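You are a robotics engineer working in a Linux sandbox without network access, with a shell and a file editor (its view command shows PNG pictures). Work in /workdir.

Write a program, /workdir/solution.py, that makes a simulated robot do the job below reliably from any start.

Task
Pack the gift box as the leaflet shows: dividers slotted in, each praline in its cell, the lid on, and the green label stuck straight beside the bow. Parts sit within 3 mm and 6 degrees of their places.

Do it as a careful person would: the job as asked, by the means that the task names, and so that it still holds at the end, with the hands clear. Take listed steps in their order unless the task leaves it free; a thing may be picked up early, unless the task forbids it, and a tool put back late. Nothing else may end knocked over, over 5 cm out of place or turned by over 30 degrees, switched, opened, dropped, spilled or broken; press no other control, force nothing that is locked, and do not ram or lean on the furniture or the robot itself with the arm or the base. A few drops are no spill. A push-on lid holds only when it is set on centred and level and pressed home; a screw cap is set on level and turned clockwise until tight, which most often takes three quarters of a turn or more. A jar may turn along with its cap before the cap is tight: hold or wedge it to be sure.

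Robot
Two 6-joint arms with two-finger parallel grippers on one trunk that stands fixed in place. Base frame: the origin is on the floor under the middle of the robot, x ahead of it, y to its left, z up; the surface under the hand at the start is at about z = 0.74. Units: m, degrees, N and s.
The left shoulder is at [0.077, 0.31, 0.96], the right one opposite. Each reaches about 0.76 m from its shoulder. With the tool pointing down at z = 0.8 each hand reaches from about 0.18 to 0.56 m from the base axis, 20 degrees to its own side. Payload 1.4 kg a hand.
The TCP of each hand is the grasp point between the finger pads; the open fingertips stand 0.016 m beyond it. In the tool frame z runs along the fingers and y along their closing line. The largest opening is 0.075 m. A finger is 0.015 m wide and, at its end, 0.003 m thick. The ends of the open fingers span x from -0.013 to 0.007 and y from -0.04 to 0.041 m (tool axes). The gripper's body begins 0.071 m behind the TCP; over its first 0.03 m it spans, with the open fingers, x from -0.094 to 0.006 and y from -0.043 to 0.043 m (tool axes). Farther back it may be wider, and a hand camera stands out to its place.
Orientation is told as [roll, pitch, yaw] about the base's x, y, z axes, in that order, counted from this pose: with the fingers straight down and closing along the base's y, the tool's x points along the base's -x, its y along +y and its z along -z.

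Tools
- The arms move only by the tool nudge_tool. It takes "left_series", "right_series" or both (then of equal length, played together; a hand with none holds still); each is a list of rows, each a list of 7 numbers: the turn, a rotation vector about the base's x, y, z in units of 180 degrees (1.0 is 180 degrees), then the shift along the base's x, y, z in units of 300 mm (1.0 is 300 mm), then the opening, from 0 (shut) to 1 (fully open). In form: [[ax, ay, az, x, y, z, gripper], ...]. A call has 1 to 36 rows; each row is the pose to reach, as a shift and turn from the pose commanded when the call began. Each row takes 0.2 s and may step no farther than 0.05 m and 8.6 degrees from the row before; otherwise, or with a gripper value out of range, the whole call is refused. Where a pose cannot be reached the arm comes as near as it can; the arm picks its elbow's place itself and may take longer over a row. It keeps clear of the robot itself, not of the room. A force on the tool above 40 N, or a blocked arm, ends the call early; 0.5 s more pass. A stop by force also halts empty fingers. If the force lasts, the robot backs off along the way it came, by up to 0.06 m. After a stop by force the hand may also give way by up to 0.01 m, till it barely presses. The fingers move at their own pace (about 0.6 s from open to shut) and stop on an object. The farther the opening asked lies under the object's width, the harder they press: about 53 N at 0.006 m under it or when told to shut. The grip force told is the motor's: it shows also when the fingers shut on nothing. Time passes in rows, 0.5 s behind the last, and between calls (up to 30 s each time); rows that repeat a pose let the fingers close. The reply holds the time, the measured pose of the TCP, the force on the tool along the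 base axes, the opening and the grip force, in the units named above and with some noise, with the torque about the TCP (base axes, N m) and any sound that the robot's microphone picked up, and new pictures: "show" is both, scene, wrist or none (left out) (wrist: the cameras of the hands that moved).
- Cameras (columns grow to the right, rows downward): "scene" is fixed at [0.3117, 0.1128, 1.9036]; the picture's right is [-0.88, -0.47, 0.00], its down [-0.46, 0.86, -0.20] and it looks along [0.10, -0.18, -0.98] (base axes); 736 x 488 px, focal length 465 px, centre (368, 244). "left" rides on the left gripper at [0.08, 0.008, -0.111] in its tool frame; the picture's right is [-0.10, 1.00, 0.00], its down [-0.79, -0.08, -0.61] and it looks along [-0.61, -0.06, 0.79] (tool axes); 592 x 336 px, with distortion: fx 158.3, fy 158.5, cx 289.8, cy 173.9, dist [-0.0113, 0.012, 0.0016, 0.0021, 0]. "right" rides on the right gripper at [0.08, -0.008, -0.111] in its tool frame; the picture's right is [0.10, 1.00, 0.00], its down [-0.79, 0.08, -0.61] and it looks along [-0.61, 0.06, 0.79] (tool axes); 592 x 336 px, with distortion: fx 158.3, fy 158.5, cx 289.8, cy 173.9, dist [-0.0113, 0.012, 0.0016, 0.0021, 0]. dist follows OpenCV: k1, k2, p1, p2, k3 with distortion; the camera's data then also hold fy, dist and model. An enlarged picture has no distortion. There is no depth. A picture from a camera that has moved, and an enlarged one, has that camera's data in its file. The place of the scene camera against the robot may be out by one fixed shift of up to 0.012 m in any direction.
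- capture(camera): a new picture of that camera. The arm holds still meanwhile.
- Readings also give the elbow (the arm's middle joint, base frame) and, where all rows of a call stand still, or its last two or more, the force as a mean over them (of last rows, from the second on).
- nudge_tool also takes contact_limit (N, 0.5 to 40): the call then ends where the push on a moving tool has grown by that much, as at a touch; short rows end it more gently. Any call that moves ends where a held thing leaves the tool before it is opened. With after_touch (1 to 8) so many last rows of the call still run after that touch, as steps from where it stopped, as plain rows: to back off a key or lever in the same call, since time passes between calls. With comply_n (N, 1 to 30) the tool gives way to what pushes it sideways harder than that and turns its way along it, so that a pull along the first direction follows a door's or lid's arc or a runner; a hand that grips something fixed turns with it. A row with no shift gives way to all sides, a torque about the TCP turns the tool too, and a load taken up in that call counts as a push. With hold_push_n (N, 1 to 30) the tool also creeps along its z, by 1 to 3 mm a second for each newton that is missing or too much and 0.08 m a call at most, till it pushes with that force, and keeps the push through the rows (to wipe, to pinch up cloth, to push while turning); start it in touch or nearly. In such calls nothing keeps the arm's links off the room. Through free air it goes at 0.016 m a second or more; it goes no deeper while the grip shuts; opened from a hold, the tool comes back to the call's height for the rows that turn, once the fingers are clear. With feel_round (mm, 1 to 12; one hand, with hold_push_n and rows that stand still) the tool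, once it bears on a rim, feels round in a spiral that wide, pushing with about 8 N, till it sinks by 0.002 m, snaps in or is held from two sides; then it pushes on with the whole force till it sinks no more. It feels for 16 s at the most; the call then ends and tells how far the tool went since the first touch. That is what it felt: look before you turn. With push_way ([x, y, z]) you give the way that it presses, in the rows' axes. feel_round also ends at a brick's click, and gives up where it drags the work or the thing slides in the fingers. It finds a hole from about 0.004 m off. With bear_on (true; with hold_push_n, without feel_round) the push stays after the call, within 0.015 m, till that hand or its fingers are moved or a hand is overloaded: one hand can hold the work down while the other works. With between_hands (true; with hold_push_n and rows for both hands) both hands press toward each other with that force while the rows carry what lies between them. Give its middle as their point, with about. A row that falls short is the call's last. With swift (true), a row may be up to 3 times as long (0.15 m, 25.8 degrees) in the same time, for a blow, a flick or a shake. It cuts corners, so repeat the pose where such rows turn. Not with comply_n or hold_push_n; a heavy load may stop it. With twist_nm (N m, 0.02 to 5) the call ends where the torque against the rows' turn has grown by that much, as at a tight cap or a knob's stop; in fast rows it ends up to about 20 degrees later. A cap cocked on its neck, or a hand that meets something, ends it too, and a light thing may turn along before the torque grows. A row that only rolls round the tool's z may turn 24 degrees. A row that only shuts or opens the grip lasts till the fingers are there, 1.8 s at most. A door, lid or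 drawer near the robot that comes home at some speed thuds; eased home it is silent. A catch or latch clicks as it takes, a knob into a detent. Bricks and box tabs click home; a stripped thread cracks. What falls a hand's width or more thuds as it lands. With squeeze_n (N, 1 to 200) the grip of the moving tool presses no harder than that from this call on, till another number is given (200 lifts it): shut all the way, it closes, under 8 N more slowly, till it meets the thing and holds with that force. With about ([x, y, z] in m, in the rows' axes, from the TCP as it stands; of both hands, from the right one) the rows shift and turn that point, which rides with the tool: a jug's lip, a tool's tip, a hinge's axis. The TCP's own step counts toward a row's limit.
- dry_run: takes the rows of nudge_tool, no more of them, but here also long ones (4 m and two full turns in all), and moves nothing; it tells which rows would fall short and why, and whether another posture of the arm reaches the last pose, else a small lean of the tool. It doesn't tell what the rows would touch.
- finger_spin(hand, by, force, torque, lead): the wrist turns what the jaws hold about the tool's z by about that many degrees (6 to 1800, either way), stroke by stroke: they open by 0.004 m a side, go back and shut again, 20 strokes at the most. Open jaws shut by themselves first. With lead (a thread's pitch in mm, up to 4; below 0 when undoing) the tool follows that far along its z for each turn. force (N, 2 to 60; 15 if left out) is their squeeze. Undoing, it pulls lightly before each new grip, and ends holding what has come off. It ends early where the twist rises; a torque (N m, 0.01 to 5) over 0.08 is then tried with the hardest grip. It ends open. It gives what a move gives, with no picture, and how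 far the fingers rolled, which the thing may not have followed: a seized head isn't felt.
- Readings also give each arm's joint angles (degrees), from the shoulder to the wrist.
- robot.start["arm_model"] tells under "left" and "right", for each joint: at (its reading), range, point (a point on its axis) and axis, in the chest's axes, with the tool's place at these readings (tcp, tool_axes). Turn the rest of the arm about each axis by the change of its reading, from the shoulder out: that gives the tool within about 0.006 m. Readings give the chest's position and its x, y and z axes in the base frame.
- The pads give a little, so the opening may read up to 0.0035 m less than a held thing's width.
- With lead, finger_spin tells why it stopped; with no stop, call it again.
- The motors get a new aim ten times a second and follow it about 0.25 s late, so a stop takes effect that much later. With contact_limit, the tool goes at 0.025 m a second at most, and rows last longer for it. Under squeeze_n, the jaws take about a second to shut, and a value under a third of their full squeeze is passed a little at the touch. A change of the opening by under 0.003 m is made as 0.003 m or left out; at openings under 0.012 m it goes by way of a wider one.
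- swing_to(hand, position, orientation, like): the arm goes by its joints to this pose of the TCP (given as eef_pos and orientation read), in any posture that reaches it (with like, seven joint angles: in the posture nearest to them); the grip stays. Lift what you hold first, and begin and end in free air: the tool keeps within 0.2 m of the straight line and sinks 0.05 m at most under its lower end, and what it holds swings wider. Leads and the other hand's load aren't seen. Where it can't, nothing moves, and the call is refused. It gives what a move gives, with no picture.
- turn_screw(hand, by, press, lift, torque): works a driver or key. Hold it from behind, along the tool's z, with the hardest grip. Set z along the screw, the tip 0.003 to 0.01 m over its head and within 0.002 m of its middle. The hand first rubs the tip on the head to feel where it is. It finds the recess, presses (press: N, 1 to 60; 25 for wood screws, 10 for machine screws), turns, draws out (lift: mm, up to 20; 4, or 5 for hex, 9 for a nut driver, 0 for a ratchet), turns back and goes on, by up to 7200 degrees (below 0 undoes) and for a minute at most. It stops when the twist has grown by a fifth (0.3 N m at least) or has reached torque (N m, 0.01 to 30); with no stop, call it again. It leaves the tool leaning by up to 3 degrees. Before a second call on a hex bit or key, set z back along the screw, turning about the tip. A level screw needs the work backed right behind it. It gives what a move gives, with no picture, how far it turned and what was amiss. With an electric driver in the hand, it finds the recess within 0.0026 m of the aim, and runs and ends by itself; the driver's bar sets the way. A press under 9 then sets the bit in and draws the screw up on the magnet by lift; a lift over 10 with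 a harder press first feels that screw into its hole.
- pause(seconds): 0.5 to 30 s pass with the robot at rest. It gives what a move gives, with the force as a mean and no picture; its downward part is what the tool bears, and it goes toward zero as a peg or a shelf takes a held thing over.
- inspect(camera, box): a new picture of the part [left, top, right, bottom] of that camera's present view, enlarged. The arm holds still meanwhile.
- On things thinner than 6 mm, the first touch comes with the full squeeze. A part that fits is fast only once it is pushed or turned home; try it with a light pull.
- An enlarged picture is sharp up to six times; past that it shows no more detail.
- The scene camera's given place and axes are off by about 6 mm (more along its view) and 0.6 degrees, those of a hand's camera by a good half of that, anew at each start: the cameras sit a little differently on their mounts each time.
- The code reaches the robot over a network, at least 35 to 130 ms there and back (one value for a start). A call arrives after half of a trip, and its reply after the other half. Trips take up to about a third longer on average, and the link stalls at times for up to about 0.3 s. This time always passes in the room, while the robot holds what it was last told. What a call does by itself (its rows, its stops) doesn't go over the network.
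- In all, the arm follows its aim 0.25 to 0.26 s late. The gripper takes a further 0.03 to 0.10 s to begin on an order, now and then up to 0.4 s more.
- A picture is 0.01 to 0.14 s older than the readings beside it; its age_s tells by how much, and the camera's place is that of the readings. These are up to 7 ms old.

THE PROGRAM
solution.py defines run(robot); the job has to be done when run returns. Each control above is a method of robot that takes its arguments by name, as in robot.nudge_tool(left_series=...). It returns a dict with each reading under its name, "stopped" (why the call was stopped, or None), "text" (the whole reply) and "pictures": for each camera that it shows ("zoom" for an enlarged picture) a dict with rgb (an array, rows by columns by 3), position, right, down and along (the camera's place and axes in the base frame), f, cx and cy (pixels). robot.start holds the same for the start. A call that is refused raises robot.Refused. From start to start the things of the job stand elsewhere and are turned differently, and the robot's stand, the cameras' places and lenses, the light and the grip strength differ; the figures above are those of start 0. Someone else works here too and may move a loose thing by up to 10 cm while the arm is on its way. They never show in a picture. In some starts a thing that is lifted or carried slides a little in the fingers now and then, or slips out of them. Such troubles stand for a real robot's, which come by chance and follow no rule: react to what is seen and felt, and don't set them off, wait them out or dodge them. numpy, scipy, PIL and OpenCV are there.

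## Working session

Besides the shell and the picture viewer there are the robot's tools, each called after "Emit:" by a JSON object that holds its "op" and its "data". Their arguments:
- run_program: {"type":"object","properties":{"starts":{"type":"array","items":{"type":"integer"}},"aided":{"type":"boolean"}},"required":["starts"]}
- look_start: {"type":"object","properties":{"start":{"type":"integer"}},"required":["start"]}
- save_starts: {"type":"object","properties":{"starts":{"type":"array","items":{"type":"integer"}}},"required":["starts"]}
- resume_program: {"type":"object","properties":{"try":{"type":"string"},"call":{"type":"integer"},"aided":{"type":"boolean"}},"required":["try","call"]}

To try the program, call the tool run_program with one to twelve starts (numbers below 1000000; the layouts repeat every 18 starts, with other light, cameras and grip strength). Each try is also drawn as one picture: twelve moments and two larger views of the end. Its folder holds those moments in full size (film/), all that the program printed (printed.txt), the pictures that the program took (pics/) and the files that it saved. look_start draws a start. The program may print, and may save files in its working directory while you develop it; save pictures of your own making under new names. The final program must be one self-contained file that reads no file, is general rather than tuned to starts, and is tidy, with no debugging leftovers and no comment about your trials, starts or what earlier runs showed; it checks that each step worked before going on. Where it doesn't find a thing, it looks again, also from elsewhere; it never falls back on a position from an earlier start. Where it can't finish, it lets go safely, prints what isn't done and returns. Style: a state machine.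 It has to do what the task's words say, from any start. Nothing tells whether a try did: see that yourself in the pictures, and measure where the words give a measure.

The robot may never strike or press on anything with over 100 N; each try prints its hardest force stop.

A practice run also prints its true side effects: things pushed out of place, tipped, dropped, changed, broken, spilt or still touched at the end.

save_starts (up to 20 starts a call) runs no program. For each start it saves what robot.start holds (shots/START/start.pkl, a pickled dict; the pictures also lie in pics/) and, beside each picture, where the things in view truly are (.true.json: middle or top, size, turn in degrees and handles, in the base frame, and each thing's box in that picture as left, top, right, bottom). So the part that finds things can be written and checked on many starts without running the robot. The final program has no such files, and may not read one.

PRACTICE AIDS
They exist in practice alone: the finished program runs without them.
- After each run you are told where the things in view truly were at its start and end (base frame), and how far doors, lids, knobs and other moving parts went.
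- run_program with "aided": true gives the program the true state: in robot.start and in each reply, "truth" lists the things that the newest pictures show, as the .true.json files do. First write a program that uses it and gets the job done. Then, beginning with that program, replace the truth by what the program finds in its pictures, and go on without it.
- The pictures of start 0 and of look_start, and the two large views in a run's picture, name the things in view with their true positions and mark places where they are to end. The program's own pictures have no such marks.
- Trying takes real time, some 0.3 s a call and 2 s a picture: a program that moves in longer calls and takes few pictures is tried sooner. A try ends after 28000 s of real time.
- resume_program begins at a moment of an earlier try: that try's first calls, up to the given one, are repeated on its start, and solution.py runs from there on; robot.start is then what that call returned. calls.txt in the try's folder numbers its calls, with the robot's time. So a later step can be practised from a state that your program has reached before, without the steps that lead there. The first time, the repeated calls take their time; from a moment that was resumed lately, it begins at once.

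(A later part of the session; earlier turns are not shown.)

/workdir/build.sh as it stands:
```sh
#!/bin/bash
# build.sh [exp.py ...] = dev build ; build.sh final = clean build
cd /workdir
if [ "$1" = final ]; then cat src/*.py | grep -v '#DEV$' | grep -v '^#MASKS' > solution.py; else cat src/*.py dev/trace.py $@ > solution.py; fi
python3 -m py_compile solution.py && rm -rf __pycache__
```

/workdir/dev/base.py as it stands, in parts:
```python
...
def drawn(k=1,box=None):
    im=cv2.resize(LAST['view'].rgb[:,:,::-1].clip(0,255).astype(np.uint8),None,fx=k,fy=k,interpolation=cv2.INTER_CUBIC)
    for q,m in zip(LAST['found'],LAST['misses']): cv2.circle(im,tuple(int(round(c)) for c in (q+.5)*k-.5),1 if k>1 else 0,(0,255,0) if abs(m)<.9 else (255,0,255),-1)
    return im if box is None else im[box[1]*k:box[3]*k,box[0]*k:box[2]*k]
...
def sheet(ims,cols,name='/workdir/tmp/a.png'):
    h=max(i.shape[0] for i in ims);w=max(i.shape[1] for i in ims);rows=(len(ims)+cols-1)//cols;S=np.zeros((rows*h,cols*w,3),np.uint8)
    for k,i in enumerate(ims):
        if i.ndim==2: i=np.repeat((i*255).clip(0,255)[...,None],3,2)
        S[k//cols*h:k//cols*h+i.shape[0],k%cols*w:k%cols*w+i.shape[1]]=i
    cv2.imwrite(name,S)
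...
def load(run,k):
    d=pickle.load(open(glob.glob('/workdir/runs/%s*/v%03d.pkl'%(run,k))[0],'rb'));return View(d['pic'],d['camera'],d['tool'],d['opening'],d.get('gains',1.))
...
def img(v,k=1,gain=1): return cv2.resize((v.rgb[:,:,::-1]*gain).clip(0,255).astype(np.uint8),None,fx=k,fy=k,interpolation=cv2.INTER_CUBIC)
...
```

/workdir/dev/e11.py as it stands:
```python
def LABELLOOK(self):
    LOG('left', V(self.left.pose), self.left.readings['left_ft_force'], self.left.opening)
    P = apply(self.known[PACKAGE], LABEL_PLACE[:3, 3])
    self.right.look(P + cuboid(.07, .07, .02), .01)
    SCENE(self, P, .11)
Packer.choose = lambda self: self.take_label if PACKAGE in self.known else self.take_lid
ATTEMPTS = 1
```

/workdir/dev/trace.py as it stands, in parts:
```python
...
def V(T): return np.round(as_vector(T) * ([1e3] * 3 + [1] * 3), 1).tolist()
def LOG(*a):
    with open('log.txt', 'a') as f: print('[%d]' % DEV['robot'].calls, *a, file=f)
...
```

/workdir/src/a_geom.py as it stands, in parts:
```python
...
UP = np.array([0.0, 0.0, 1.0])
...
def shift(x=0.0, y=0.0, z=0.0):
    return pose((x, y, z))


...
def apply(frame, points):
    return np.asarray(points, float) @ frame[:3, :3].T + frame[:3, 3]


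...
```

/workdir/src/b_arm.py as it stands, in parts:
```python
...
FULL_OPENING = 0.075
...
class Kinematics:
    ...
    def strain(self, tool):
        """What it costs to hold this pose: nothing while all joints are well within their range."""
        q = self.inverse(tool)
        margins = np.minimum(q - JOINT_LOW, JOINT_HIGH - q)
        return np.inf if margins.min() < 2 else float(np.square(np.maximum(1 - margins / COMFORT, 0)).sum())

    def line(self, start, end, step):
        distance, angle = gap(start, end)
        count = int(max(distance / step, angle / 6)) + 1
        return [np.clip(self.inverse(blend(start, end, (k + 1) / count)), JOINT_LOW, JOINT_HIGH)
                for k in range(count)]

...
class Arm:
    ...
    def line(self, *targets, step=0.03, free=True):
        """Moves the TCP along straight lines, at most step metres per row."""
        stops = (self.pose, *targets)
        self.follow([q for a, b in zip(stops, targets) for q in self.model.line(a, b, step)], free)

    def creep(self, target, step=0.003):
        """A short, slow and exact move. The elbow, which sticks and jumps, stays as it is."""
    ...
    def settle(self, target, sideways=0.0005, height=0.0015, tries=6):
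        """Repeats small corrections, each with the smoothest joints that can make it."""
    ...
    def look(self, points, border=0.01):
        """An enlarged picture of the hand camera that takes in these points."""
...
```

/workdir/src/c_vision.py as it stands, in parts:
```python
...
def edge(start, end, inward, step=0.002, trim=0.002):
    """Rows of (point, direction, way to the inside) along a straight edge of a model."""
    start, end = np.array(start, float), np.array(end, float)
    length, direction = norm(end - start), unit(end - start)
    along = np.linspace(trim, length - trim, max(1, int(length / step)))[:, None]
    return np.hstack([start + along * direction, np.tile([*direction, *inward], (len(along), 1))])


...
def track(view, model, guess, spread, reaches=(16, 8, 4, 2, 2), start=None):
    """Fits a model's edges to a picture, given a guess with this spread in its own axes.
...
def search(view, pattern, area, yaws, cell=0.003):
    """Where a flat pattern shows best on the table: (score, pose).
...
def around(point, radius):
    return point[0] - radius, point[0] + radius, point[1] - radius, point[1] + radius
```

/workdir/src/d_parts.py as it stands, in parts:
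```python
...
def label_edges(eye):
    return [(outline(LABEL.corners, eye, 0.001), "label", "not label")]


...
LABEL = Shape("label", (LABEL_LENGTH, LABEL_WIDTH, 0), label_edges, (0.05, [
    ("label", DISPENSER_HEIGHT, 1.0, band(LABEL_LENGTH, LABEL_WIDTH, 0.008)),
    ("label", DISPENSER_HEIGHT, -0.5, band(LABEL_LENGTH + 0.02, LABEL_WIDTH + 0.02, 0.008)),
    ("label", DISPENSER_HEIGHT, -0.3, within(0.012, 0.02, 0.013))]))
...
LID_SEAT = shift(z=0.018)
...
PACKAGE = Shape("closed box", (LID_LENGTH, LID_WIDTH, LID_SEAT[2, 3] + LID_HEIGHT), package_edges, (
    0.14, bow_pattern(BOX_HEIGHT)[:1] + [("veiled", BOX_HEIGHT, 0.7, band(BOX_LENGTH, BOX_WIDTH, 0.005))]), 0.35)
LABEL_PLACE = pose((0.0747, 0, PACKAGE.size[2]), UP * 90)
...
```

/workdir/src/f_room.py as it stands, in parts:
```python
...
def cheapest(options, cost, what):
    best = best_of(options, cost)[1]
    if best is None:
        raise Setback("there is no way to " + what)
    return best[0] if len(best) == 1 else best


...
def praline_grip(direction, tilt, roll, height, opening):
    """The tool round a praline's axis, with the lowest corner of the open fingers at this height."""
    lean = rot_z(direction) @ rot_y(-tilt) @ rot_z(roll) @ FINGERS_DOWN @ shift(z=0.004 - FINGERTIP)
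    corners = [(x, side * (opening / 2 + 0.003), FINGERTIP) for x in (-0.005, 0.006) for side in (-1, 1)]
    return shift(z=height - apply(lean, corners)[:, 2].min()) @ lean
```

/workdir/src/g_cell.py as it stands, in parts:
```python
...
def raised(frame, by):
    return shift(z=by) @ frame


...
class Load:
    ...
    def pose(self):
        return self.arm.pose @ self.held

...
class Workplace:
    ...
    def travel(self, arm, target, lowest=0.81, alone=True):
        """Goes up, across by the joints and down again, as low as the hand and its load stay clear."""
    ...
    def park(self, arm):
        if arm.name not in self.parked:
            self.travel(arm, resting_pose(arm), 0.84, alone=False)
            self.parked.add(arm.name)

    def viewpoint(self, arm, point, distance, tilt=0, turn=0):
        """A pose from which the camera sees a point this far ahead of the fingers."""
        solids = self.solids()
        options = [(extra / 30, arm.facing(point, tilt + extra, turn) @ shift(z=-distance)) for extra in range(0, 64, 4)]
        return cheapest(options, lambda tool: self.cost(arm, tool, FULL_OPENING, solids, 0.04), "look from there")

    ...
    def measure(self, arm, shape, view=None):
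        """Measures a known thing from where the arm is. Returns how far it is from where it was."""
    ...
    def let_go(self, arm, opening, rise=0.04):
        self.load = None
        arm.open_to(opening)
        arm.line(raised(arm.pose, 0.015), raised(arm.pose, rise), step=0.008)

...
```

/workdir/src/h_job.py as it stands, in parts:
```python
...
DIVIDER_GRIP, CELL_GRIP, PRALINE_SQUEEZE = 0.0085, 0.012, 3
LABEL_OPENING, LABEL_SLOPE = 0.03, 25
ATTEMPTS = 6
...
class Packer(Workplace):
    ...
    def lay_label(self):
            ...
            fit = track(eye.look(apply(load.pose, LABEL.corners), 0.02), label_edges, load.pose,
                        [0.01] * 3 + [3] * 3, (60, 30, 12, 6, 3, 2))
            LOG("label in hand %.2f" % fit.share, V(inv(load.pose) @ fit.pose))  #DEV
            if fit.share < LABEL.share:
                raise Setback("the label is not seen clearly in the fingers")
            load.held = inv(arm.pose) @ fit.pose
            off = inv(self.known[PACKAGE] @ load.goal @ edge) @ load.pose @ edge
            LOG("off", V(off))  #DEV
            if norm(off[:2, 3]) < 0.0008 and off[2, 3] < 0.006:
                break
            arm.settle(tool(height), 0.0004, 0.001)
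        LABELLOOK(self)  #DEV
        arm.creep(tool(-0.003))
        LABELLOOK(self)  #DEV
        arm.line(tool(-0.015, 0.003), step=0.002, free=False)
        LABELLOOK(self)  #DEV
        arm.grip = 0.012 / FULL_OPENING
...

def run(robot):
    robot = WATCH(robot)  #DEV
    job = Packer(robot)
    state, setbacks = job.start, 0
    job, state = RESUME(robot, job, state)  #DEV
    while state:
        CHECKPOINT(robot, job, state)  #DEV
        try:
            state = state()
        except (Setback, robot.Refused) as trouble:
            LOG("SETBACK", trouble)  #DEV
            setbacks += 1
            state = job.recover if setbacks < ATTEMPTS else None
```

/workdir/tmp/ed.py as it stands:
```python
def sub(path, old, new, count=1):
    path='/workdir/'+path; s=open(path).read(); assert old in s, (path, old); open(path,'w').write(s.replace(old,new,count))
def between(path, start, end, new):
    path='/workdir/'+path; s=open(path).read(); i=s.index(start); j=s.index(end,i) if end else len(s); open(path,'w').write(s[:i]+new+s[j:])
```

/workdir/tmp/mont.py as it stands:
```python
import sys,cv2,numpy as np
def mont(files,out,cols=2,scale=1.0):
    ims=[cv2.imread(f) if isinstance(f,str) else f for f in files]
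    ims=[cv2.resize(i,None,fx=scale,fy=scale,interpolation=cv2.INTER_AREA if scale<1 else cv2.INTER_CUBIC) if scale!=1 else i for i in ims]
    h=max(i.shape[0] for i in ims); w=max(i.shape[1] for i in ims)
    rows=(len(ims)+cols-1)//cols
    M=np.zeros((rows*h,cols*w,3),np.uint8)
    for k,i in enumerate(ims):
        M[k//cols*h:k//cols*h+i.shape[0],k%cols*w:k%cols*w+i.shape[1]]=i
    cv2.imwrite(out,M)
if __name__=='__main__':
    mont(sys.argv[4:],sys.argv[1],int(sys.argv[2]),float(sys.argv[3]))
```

```bash
cd /workdir; cat runs/025_start8/log.txt; python3 tmp/mont.py tmp/b.png 3 .7 runs/025_start8/s*.png
```

```text
[59] STATE <lambda> 167.8 0
[59] STATE take_lid 167.8 0
[62] recognise lid 0.92 0.98 [644.6, -135.1, 737.0, -0.4, 0.7, -83.1]
[62] lid grip [-0.0, -6.5, 33.7, -108.5, 108.5, 32.2]
[64] measure lid 0.87 [642.9, -132.7, 737.2, -0.1, 0.5, -82.7]
[65]   settle [-2.16  0.76 -5.46] [-0.17  0.49  0.15]
[66]   settle [-1.2   0.98 -1.99] [-0.13  0.19  0.15]
[67]   settle [-1.29  1.37 -1.79] [-0.12  0.09  0.15]
[68]   settle [-0.8   0.09 -1.8 ] [-0.04  0.1   0.1 ]
[70] pinch 0.0608
[71] STATE set_lid 199.8 23
[73] measure box 0.62 [354.0, -156.7, 740.7, 0.9, -0.9, 150.8]
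[74] lid in hand 0.93 [1.0, -1.1, 0.3, -0.3, -0.0, -0.0]
[75]   settle [2.8  1.02 1.04] [ 0.16 -0.68 -0.02]
[76]   settle [0.08 0.62 0.89] [ 0.17 -0.07  0.05]
[79] lid rel [-3.2, -1.9, -1.3, 0.2, -0.1, -0.2] [-4.3, -3.0, 10.4]
[82] STATE check_lid 224.5 41
[83] measure closed box 0.75 [349.7, -155.2, 740.9, 0.3, -0.9, 150.2]
[83] ribbon 1.00 [0.1, 0.4, 0.2, -0.0, -0.1, 0.2]
[83] STATE <lambda> 224.5 42
[83] STATE take_label 224.5 42
[86] recognise label 0.87 0.98 [545.7, 419.0, 818.8, 0.2, 0.6, -8.0]
[88] measure label 0.98 [546.3, 418.5, 815.6, 0.4, 0.6, -7.9]
[90] label 0.75 [-4.2, -6.4, 1.7, 0.2, 0.5, 0.2] [-33.4, -0.0, 4.4, -80.9, 80.9, -61.0]
[91]   settle [-1.05 -1.46 -1.94] [-0.32  0.5   0.16]
[92]   settle [ 0.1  -1.55  1.59] [ 0.99 -0.11 -0.21]
[93]   settle [0.39 0.41 0.73] [1.24 0.07 0.28]
[95] STATE lay_label 264.8 71
[95] strain 0.0
[98] measure closed box 0.73 [351.2, -157.2, 738.9, -0.3, -0.1, 150.0]
[99] label in hand 0.92 [2.7, 6.0, -3.0, -0.0, 1.3, 0.7]
[99] off [1.7, 5.4, 26.8, 0.1, 27.0, 0.8]
[99]   settle [ -2.36   4.73 -16.88] [-1.6   1.27 -0.74]
[100]   settle [-0.19 -0.37  1.48] [-0.49  0.11 -0.17]
[101]   settle [0.06 0.74 0.11] [0.01 0.15 0.05]
[102]   settle [-0.14  0.55  0.1 ] [0.01 0.15 0.05]
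[103]   settle [0.26 0.05 0.27] [-0.09 -0.02  0.05]
[104] measure closed box 0.74 [351.2, -157.3, 738.7, -0.3, -0.2, 150.0]
[105] label in hand 0.91 [-0.6, 0.6, 0.1, -0.2, -0.3, 0.1]
[105] off [-0.4, 0.2, 12.2, -0.2, 24.8, 0.1]
[105]   settle [-0.32 -0.32 -7.98] [ 0.13 -0.26 -0.18]
[106]   settle [-0.08 -0.04 -1.29] [ 0.34  0.08 -0.08]
[107]   settle [-0.26 -0.16 -0.8 ] [0.51 0.32 0.13]
[108] measure closed box 0.75 [351.1, -157.4, 738.9, -0.2, -0.2, 150.0]
[109] label in hand 0.91 [-0.3, 0.2, -0.1, 0.1, 0.0, 0.1]
[109] off [-0.6, 0.6, 5.0, 0.7, 24.7, 0.0]
[109]   settle [-0.7  -0.47 -0.61] [0.58 0.48 0.12]
[110]   settle [ 0.   -0.78 -0.44] [0.05 0.22 0.01]
[111]   settle [ 0.3  -0.88 -0.45] [0.   0.14 0.  ]
[112]   settle [-0.91 -0.16 -0.58] [ 0.18  0.26 -0.19]
[113]   settle [-0.51  0.03 -0.59] [ 0.19  0.26 -0.09]
[114]   settle [-0.31 -0.27 -0.71] [-0.    0.14 -0.1 ]
[116] measure closed box 0.74 [351.4, -157.4, 738.7, -0.3, -0.2, 150.0]
[117] label in hand 0.91 [-0.2, 0.3, -0.1, -0.1, 0.0, -0.0]
[117] off [-0.8, -0.3, 4.7, -0.3, 25.1, 0.1]
[117]   settle [-0.03 -0.74 -0.87] [-0.25 -0.15 -0.21]
[118]   settle [-0.22  0.24 -0.93] [ 0.11  0.21 -0.  ]
[119] measure closed box 0.74 [351.3, -157.5, 738.7, -0.3, -0.1, 150.0]
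[120] label in hand 0.92 [-0.5, 0.3, -0.3, -0.0, -0.0, 0.1]
[120] off [-0.5, 0.8, 4.9, 0.2, 25.0, 0.2]
[120]   settle [-0.71 -0.19 -0.87] [ 0.11  0.21 -0.11]
[121]   settle [ 0.77 -0.9  -0.84] [-0.29 -0.24 -0.12]
[122]   settle [-2.    0.43 -1.  ] [ 0.32  0.55 -0.21]
[123]   settle [-0.21 -0.   -0.76] [ 0.11  0.21 -0.11]
[124] measure closed box 0.75 [351.4, -157.4, 738.8, -0.3, -0.2, 150.0]
[125] label in hand 0.91 [-0.2, 0.4, 0.1, 0.1, 0.0, 0.0]
[125] off [-0.2, 0.9, 4.9, 0.3, 25.0, 0.2]
[125]   settle [-0.61  0.15 -0.84] [ 0.15  0.28 -0.09]
[126]   settle [-0.72  0.15 -0.94] [ 0.15  0.28 -0.09]
[127]   settle [-0.71 -0.34 -0.87] [-0.04  0.16 -0.09]
[128]   settle [-0.22 -0.06 -0.96] [-0.04  0.17 -0.09]
[128] left [294.3, -92.3, 806.5, -36.9, -133.6, 86.4] [-0.3, -0.2, -0.6] 0.0002
[132] left [295.1, -92.3, 798.8, -36.9, -133.7, 86.7] [1.2, -0.1, 0.3] 0.0002
[135] left [295.9, -90.4, 787.3, -37.3, -133.4, 86.6] [-2.7, 0.8, -0.2] 0.0002
[138] left [294.8, -90.8, 789.5, -37.0, -132.9, 86.8] [0.4, -0.3, -0.6] 0.0122
[141] left [306.3, -74.0, 792.2, -37.1, -133.3, 86.7] [0.1, 0.5, 0.4] 0.0122
[144] left [319.0, -49.8, 808.3, -36.8, -133.2, 86.6] [2.2, -1.2, -0.9] 0.0122
[147] measure closed box 0.02 [350.8, -156.5, 737.5, 0.3, 0.3, 149.8]
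[147] recognise closed box 1.05 0.71 [352.3, -128.3, 739.9, -0.3, -0.3, 127.9]
[148] final 0.57 [2.3, -1.0, 1.2, -1.9, 1.8, 1.8]
```

View /workdir/tmp/b.png

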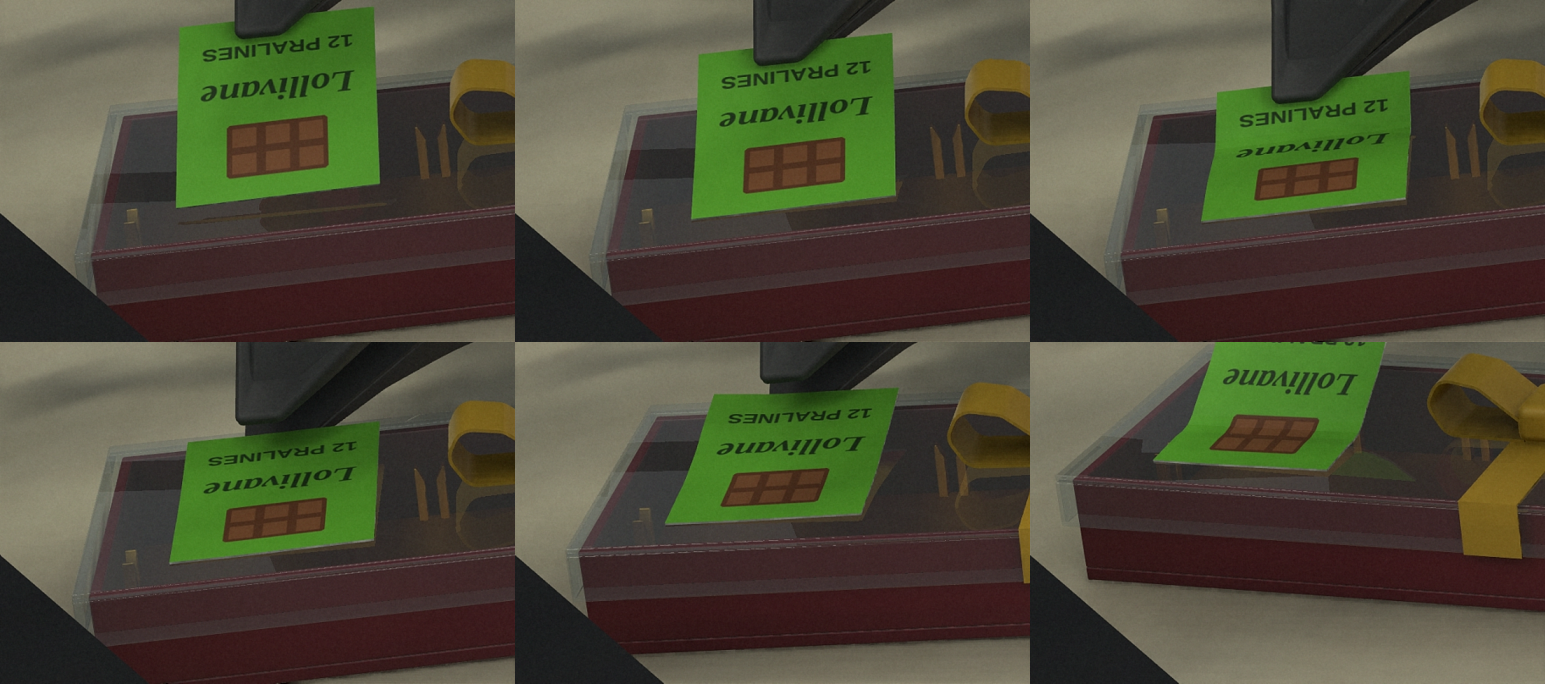

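```bash
cd /workdir
cat > tmp/e.py <<'E'
exec(open('/workdir/tmp/ed.py').read())
between('src/h_job.py','''            if norm(off[:2, 3]) < 0.0008''','def run(robot)','''            if norm(off[:2, 3]) < 0.001 and off[2, 3] < 0.006:
                break
            arm.settle(tool(height), 0.0005, 0.001)
        arm.creep(tool(-0.003))
        LABELLOOK(self)  #DEV
        arm.line(tool(-0.015, 0.003), step=0.002, free=False)
        LABELLOOK(self)  #DEV
        self.label_place = load.goal
        # The label's glue holds on to the lower finger, so the other hand keeps the label down.
        self.dab(0.017)
        LABELLOOK(self)  #DEV
        arm.grip, self.load = 0.012 / FULL_OPENING, None
        arm.line(tool(-0.011, 0.003), step=0.002, free=False)
        LABELLOOK(self)  #DEV
        arm.line(tool(-0.011, 0.028), step=0.002, free=False)
        LABELLOOK(self)  #DEV
        arm.line(tool(0.02, 0.07), step=0.008)
        LABELLOOK(self)  #DEV
        return self.press_label

    def dab(self, *spots):
        """Presses the right fingertips on the label at these places along it, and stays on the last one."""
        arm, place = self.right, self.known[PACKAGE] @ self.label_place
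        grip = cheapest([(0, praline_grip(direction, 25, 0, 0, DAB_OPENING)) for direction in (0, 180)],
                        lambda grip: arm.model.strain(place @ grip), "press the label")
        arm.grip = DAB_OPENING / FULL_OPENING
        for spot in spots:
            tool = place @ shift(spot) @ grip
            arm.line(raised(arm.pose, 0.008), raised(tool, 0.008), step=0.008)
            arm.line(raised(tool, -0.008), step=0.003, free=False)
            LOG("dab", V(inv(place) @ arm.pose @ inv(grip)), arm.readings["right_ft_force"])  #DEV

    def press_label(self):
        self.dab(0.025, 0.008, -0.002, -0.012, -0.024)
        self.let_go(self.right, FULL_OPENING)
        self.park(self.left)
        return self.check_label

    def check_label(self):
        arm = self.right
        self.travel(arm, self.viewpoint(arm, apply(self.known[PACKAGE] @ self.label_place, (0.015, 0, 0)), 0.1, 15, 10))
        self.measure(arm, PACKAGE)
        place = self.known[PACKAGE] @ self.label_place
        fit = track(arm.look(apply(place, LABEL.corners), 0.02), label_edges, place,
                    (0.005, 0.005, 0.0005, 0.5, 0.5, 5), (30, 12, 6, 3, 2))
        LOG("final %.2f" % fit.share, V(inv(place) @ fit.pose))  #DEV
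        LABELLOOK(self)  #DEV
        return None


''')
sub('src/h_job.py','LABEL_OPENING, LABEL_SLOPE = 0.03, 25','LABEL_OPENING, DAB_OPENING, LABEL_SLOPE = 0.03, 0.022, 25')
E
python3 tmp/e.py; ./build.sh dev/e11.py
```

```text
(no output)
```

Emit:
{"op": "resume_program", "data": {"try": "018_start8", "call": 59}}

```text
start 8: the program ran to its end; ended at 352 s after 97 calls; force stops 0; side effects: none; picture: runs/026_start8/film.png
truly, at the start (base frame, m): praline box middle [0.39, -0.141, 0.756], turned 58.0 degrees; long divider middle [0.587, -0.408, 0.752], turned -60.0 degrees; short divider middle [0.464, -0.364, 0.752], turned 30.0 degrees; short divider middle [0.49, -0.407, 0.752], turned 30.0 degrees; short divider middle [0.515, -0.45, 0.752], turned 30.0 degrees; short divider middle [0.54, -0.493, 0.752], turned 30.0 degrees; short divider middle [0.566, -0.536, 0.752], turned 30.0 degrees; dark dome praline middle [0.488, 0.151, 0.756], turned -90.0 degrees; dark dome praline middle [0.478, 0.096, 0.756], turned -87.0 degrees; white nut praline middle [0.666, 0.287, 0.749], turned 34.0 degrees; white nut praline middle [0.72, 0.213, 0.749], turned 92.0 degrees; square milk praline middle [0.466, 0.283, 0.755], turned -40.0 degrees; square milk praline middle [0.41, 0.111, 0.75], turned -170.0 degrees; pink fluted praline middle [0.577, 0.156, 0.756], turned 22.0 degrees; pink fluted praline middle [0.545, 0.094, 0.756], turned -90.0 degrees; green pistachio praline middle [0.692, 0.114, 0.75], turned 154.0 degrees
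truly, at the end (base frame, m): praline box middle [0.354, -0.152, 0.756], turned -30.0 degrees; long divider middle [0.587, -0.408, 0.752], turned -60.0 degrees; short divider middle [0.464, -0.364, 0.752], turned 30.0 degrees; short divider middle [0.49, -0.407, 0.752], turned 30.0 degrees; short divider middle [0.515, -0.45, 0.752], turned 30.0 degrees; short divider middle [0.54, -0.493, 0.752], turned 30.0 degrees; short divider middle [0.566, -0.536, 0.752], turned 30.0 degrees; dark dome praline middle [0.488, 0.151, 0.756], turned -90.0 degrees; dark dome praline middle [0.478, 0.096, 0.756], turned -87.0 degrees; white nut praline middle [0.666, 0.287, 0.749], turned 34.0 degrees; white nut praline middle [0.72, 0.213, 0.749], turned 92.0 degrees; square milk praline middle [0.466, 0.283, 0.755], turned -40.0 degrees; square milk praline middle [0.41, 0.111, 0.75], turned -170.0 degrees; pink fluted praline middle [0.577, 0.156, 0.756], turned 22.0 degrees; pink fluted praline middle [0.545, 0.094, 0.756], turned -90.0 degrees; green pistachio praline middle [0.692, 0.114, 0.75], turned 154.0 degrees
```

```bash
cd /workdir; sed -n '/take_label/,$p' runs/026_start8/log.txt | grep -v settle; python3 tmp/mont.py tmp/b.png 4 .62 runs/026_start8/s*.png $(ls runs/026_start8/t*.jpg | tail -1)
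```

```text
[84] STATE take_label 227.8 43
[87] recognise label 0.89 0.97 [546.1, 418.1, 818.4, 0.4, 0.5, -8.1]
[89] measure label 0.96 [546.0, 419.2, 815.9, 0.4, 0.6, -7.9]
[91] label 0.59 [-2.1, -5.9, 0.7, 0.1, 0.4, -0.3] [-33.4, -0.0, 4.4, -80.9, 80.9, -61.0]
[98] STATE lay_label 270.8 74
[98] strain 0.0
[101] measure closed box 0.77 [352.3, -158.0, 739.4, 0.3, -0.4, 150.5]
[102] label in hand 0.92 [1.3, 4.1, -3.3, 0.2, 1.6, 0.7]
[102] off [-0.3, 4.5, 26.2, 0.4, 27.2, 0.9]
[109] measure closed box 0.76 [352.1, -158.0, 739.6, 0.4, -0.4, 150.5]
[110] label in hand 0.91 [-1.0, 1.2, -0.2, -0.1, -0.4, 0.2]
[110] off [-1.8, -1.1, 11.2, -0.8, 24.7, 0.1]
[117] measure closed box 0.77 [352.0, -158.0, 739.6, 0.4, -0.4, 150.5]
[118] label in hand 0.90 [-0.0, 0.0, 0.3, -0.0, -0.0, 0.0]
[118] off [-0.3, 0.1, 4.6, 0.1, 24.9, 0.1]
[119] left [298.2, -96.2, 801.8, -36.3, -133.8, 87.3] [-0.5, 0.0, 0.7] 0.0002
[123] left [298.6, -93.8, 791.3, -36.2, -133.7, 86.9] [-0.5, 0.4, 0.1] 0.0002
[127] dab [16.8, -0.7, 0.3, -0.2, -0.2, -0.0] [-4.6, -4.5, 18.7]
[127] left [298.7, -93.7, 791.3, -36.0, -133.7, 86.9] [0.4, 1.8, 0.3] 0.0002
[130] left [298.6, -93.6, 793.3, -35.3, -133.8, 86.7] [2.0, -1.7, -1.1] 0.0124
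[133] left [310.0, -71.8, 792.4, -35.9, -133.6, 86.6] [-0.7, 0.1, 0.3] 0.0124
[136] left [332.0, -35.8, 821.8, -36.0, -133.6, 86.6] [2.1, -0.9, -0.9] 0.0124
[138] STATE press_label 317.9 137
[140] dab [25.7, -1.8, -0.3, -0.4, -0.2, -0.1] [-4.8, -4.5, 16.9]
[142] dab [6.1, 1.3, 0.5, 0.0, 0.3, -0.2] [-2.3, -3.7, 15.6]
[144] dab [-3.5, 1.3, 0.5, 0.0, -0.0, -0.1] [-3.5, -3.1, 13.3]
[146] dab [-12.6, 0.7, 0.4, -0.0, 0.0, -0.1] [-2.9, -2.9, 12.1]
[148] dab [-25.2, 0.3, 0.4, -0.1, 0.3, -0.0] [-1.6, -2.9, 10.9]
[151] STATE check_label 348.8 163
[153] measure closed box 0.46 [349.7, -153.5, 742.5, -0.8, -4.7, 149.0]
[154] final 0.54 [0.5, 1.3, -0.3, -0.2, 0.1, -0.0]
[154] left [300.9, 400.3, 952.9, -33.4, 165.6, 3.6] [-1.2, -0.5, 0.1] 0.0124
```

View /workdir/tmp/b.png

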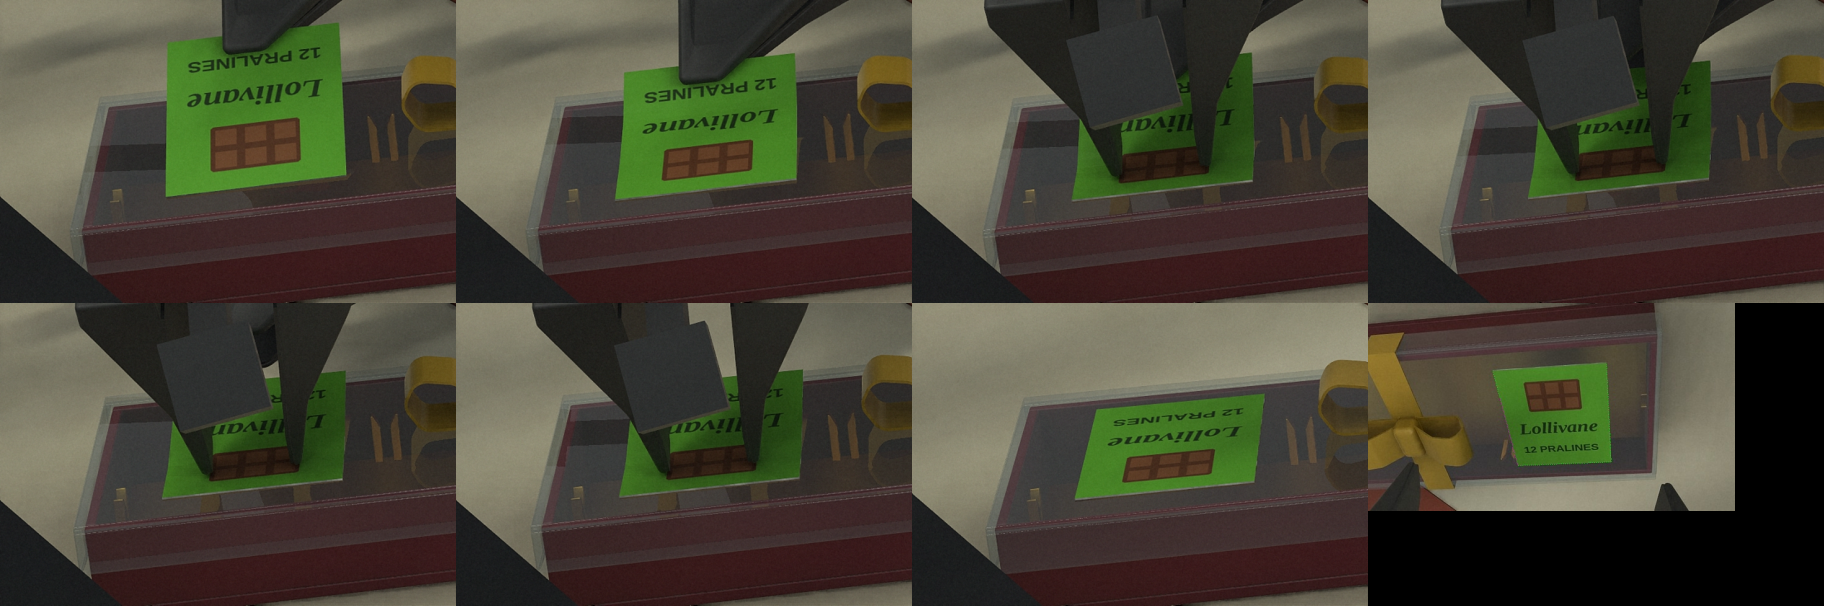

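```bash
cd /workdir; cat > tmp/x.py <<'E'
exec(open('/workdir/dev/base.py').read())
v=load('023',67)
cv2.imwrite('tmp/b.png',img(v,5,1.3)[0:950,0:1100])
v=load('026',153)
ims=[]
g=pose((.352,-.158,.7396),UP*150.5)
for d in ((0,0),(.002,.005),(0,.008)):
    b=track(v,PACKAGE.edges,shift(*d)@g,[.005]*3+[1.5]*3,(16,8,4,2,2)); ims.append(drawn()); print(V(b.pose),b.share)
sc,gg=search(v,PACKAGE.pattern,around(g[:3,3],.12),np.arange(-90,90,4)+150); print(sc,V(gg))
b=track(v,PACKAGE.edges,gg,[.015]*3+[4]*3,(24,12,6,3,2)); ims.append(drawn()); print(V(b.pose),b.share)
sheet(ims,2)
E
python3 tmp/x.py
```

```text
[349.7, -153.6, 742.5, -0.8, -4.7, 148.9] 0.46293888166449937
[351.1, -150.9, 740.2, 0.9, -0.0, 149.3] 0.7239583333333334
[351.1, -150.9, 740.2, 0.9, -0.0, 149.3] 0.7265625
1.029510736465454 [353.0, -151.0, 740.0, 0.0, 0.0, 148.0]
[351.1, -150.9, 740.3, 0.9, -0.0, 149.3] 0.7239583333333334
```

View /workdir/tmp/a.png

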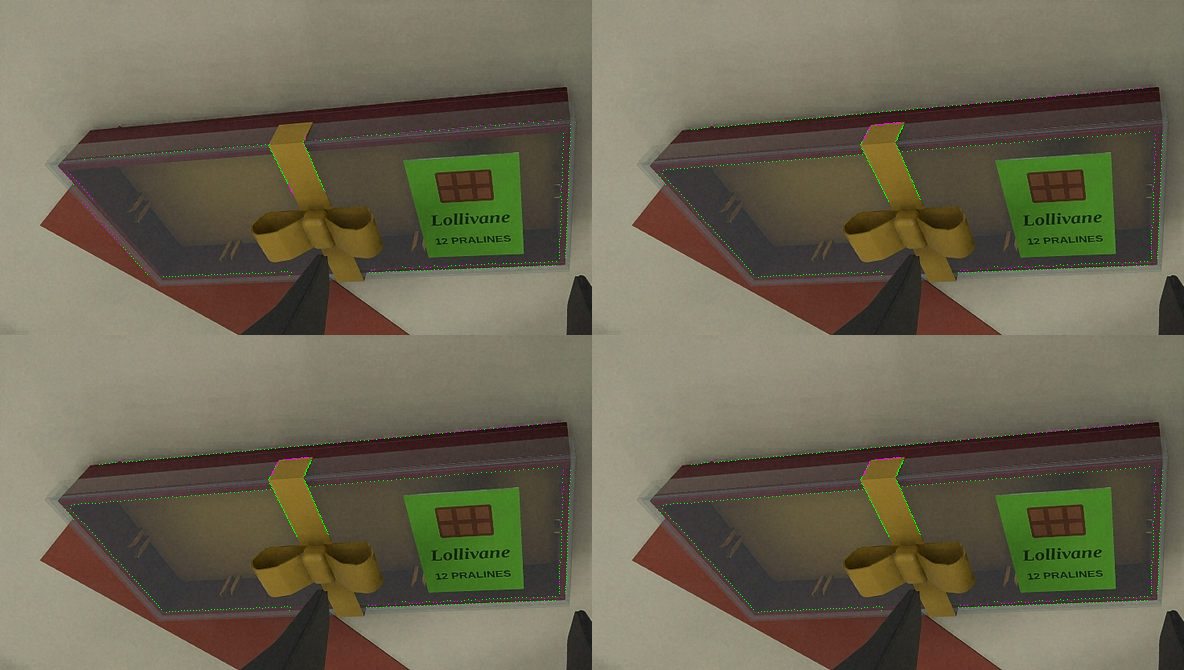

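View /workdir/tmp/b.png

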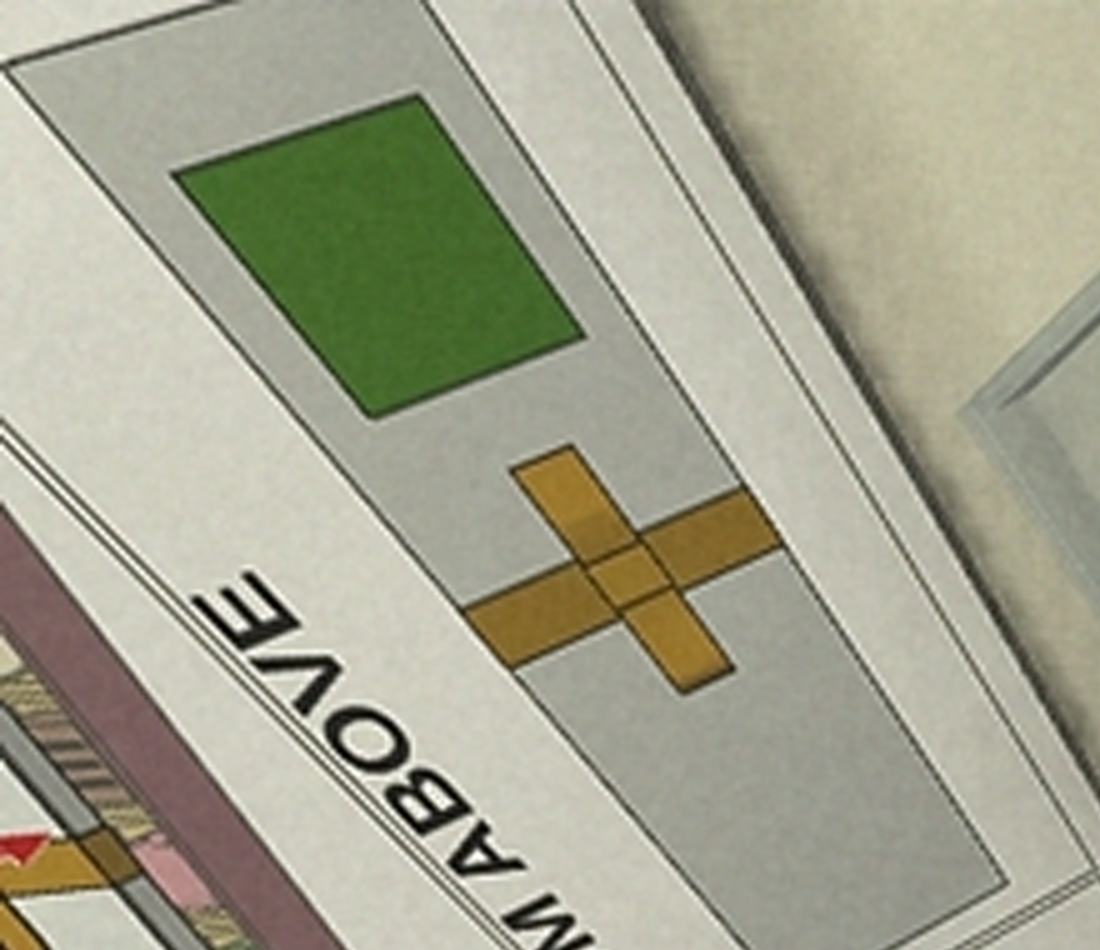

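```bash
cd /workdir; cat > tmp/x.py <<'E'
exec(open('/workdir/dev/base.py').read())
px=np.array([(173,174),(419,95),(585,337),(372,418),(462,611),(513,669),(744,486),(781,545),(5,66),(1007,883)],float)
def pts(x):
    cx,cy,L,W,R=x
    return np.array([(cx+25,cy+30),(cx+25,cy-30),(cx-25,cy-30),(cx-25,cy+30),(R/2,W/2),(-R/2,W/2),(R/2,-W/2),(-R/2,-W/2),(L/2,W/2),(-L/2,-W/2)])
def res(x):
    H,_=cv2.findHomography(pts(x),px,0); return (cv2.perspectiveTransform(pts(x)[None],H)[0]-px).ravel()
r=least_squares(res,[74,0.1,244,87,16],diff_step=1e-3,x_scale=1); print(r.x,np.abs(r.fun).max())
v=load('026',153)
b=track(v,PACKAGE.edges,pose((.351,-.151,.74),UP*149.3),[.005]*3+[1.5]*3,(16,8,4,2,2))
place=b.pose@LABEL_PLACE
for k in (153,154):
  f=track(load('026',k),label_edges,place,(0.005, 0.005, 0.002, 0.5, 0.5, 5), (30, 12, 6, 3, 2)); print(f.share,V(inv(place)@f.pose))
E
python3 tmp/x.py
```

```text
[ 74.75  -0.02 243.54  88.    16.02] 1.031008889418331
0.9818181818181818 [1.8, 1.3, -0.2, 0.1, 0.2, -0.4]
0.990909090909091 [1.8, 1.3, -0.3, 0.1, 0.2, -0.4]
```

```bash
cd /workdir; ls runs/026_start8/v1* | tr '\n' ' '; cat > tmp/x.py <<'E'
exec(open('/workdir/dev/base.py').read())
def far_edges(eye):
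    a,w=.03,.025
    return [(np.vstack([edge((a,-w,0),(a,w,0),(-1,0,0),.001),edge((a-.006,w,0),(a,w,0),(0,-1,0),.0005,.001),edge((a-.006,-w,0),(a,-w,0),(0,1,0),.0005,.001)]),'label','not label')]
v=load('026',117)
b=track(v,PACKAGE.edges,pose((.352,-.158,.7396),UP*150.5),[.005]*3+[1.5]*3,(16,8,4,2,2)); print(V(b.pose),b.share)
r=track(v,ribbon_edges,b.pose@LID_SEAT,(0.003, 0.002, 0.004, 2, 0.5, 0.5)); print('ribbon',V(inv(b.pose@LID_SEAT)@r.pose))
place=b.pose@LABEL_PLACE
ims=[]
for k in (118,120,121,124):
  try: v=load('026',k)
  except: continue
  f=track(v,far_edges,place,(0.005, 0.005, 0.00001, 0.01, 0.01, 3), (30, 12, 6, 3, 2)); print(k,f.share,V(inv(place)@f.pose)); ims.append(drawn())
for k in (128,131,134,137):
  v=load('026',k)
  bb=track(v,PACKAGE.edges,b.pose,[.005]*3+[1.5]*3,(30,16,8,4,2,2)); place=bb.pose@LABEL_PLACE
  f=track(v,far_edges,place,(0.005, 0.005, 0.00001, 0.01, 0.01, 3), (30, 12, 6, 3, 2)); print(k,V(bb.pose),'%.2f'%bb.share,f.share,V(inv(place)@f.pose)); ims.append(drawn())
v=load('026',153)
b=track(v,PACKAGE.edges,pose((.351,-.151,.74),UP*149.3),[.005]*3+[1.5]*3,(16,8,4,2,2))
r=track(v,ribbon_edges,b.pose@LID_SEAT,(0.003, 0.002, 0.004, 2, 0.5, 0.5)); print('ribbon',V(inv(b.pose@LID_SEAT)@r.pose))
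sheet(ims[:4],2)
E
python3 tmp/x.py
```

```text
runs/026_start8/v101.pkl runs/026_start8/v102.pkl runs/026_start8/v109.pkl runs/026_start8/v110.pkl runs/026_start8/v117.pkl runs/026_start8/v118.pkl runs/026_start8/v120.pkl runs/026_start8/v121.pkl runs/026_start8/v124.pkl runs/026_start8/v128.pkl runs/026_start8/v131.pkl runs/026_start8/v134.pkl runs/026_start8/v137.pkl runs/026_start8/v153.pkl runs/026_start8/v154.pkl runs/026_start8/v155.pkl [352.0, -158.0, 739.6, 0.4, -0.4, 150.5] 0.7723785166240409
ribbon [0.3, 0.4, 0.2, 0.6, -0.1, -0.1]
118 0.8472222222222222 [-3.2, 0.5, 0.0, 0.0, -0.0, 0.1]
120 0.8472222222222222 [0.2, 2.3, 0.0, 0.0, -0.0, 0.6]
121 0.625 [-7.4, -3.7, 0.0, 0.0, -0.0, 1.5]
124 0.8472222222222222 [1.8, 1.0, 0.0, 0.0, -0.0, -0.0]
128 [351.2, -158.0, 739.1, 0.7, -0.3, 150.3] 0.59 0.8888888888888888 [1.5, 1.2, 0.0, -0.0, -0.0, -0.2]
131 [351.1, -157.1, 739.4, 0.6, -0.2, 150.2] 0.58 0.9444444444444444 [1.5, 1.2, 0.0, -0.0, -0.0, -0.3]
134 [352.7, -156.6, 739.2, 0.7, -0.1, 150.0] 0.59 1.0 [1.5, 1.2, 0.0, -0.0, -0.0, -0.3]
137 [353.1, -156.4, 739.3, 0.8, -0.0, 149.9] 0.58 1.0 [1.5, 1.2, 0.0, -0.0, -0.0, -0.3]
ribbon [0.0, 0.7, 0.2, 0.1, -0.0, -0.2]
```

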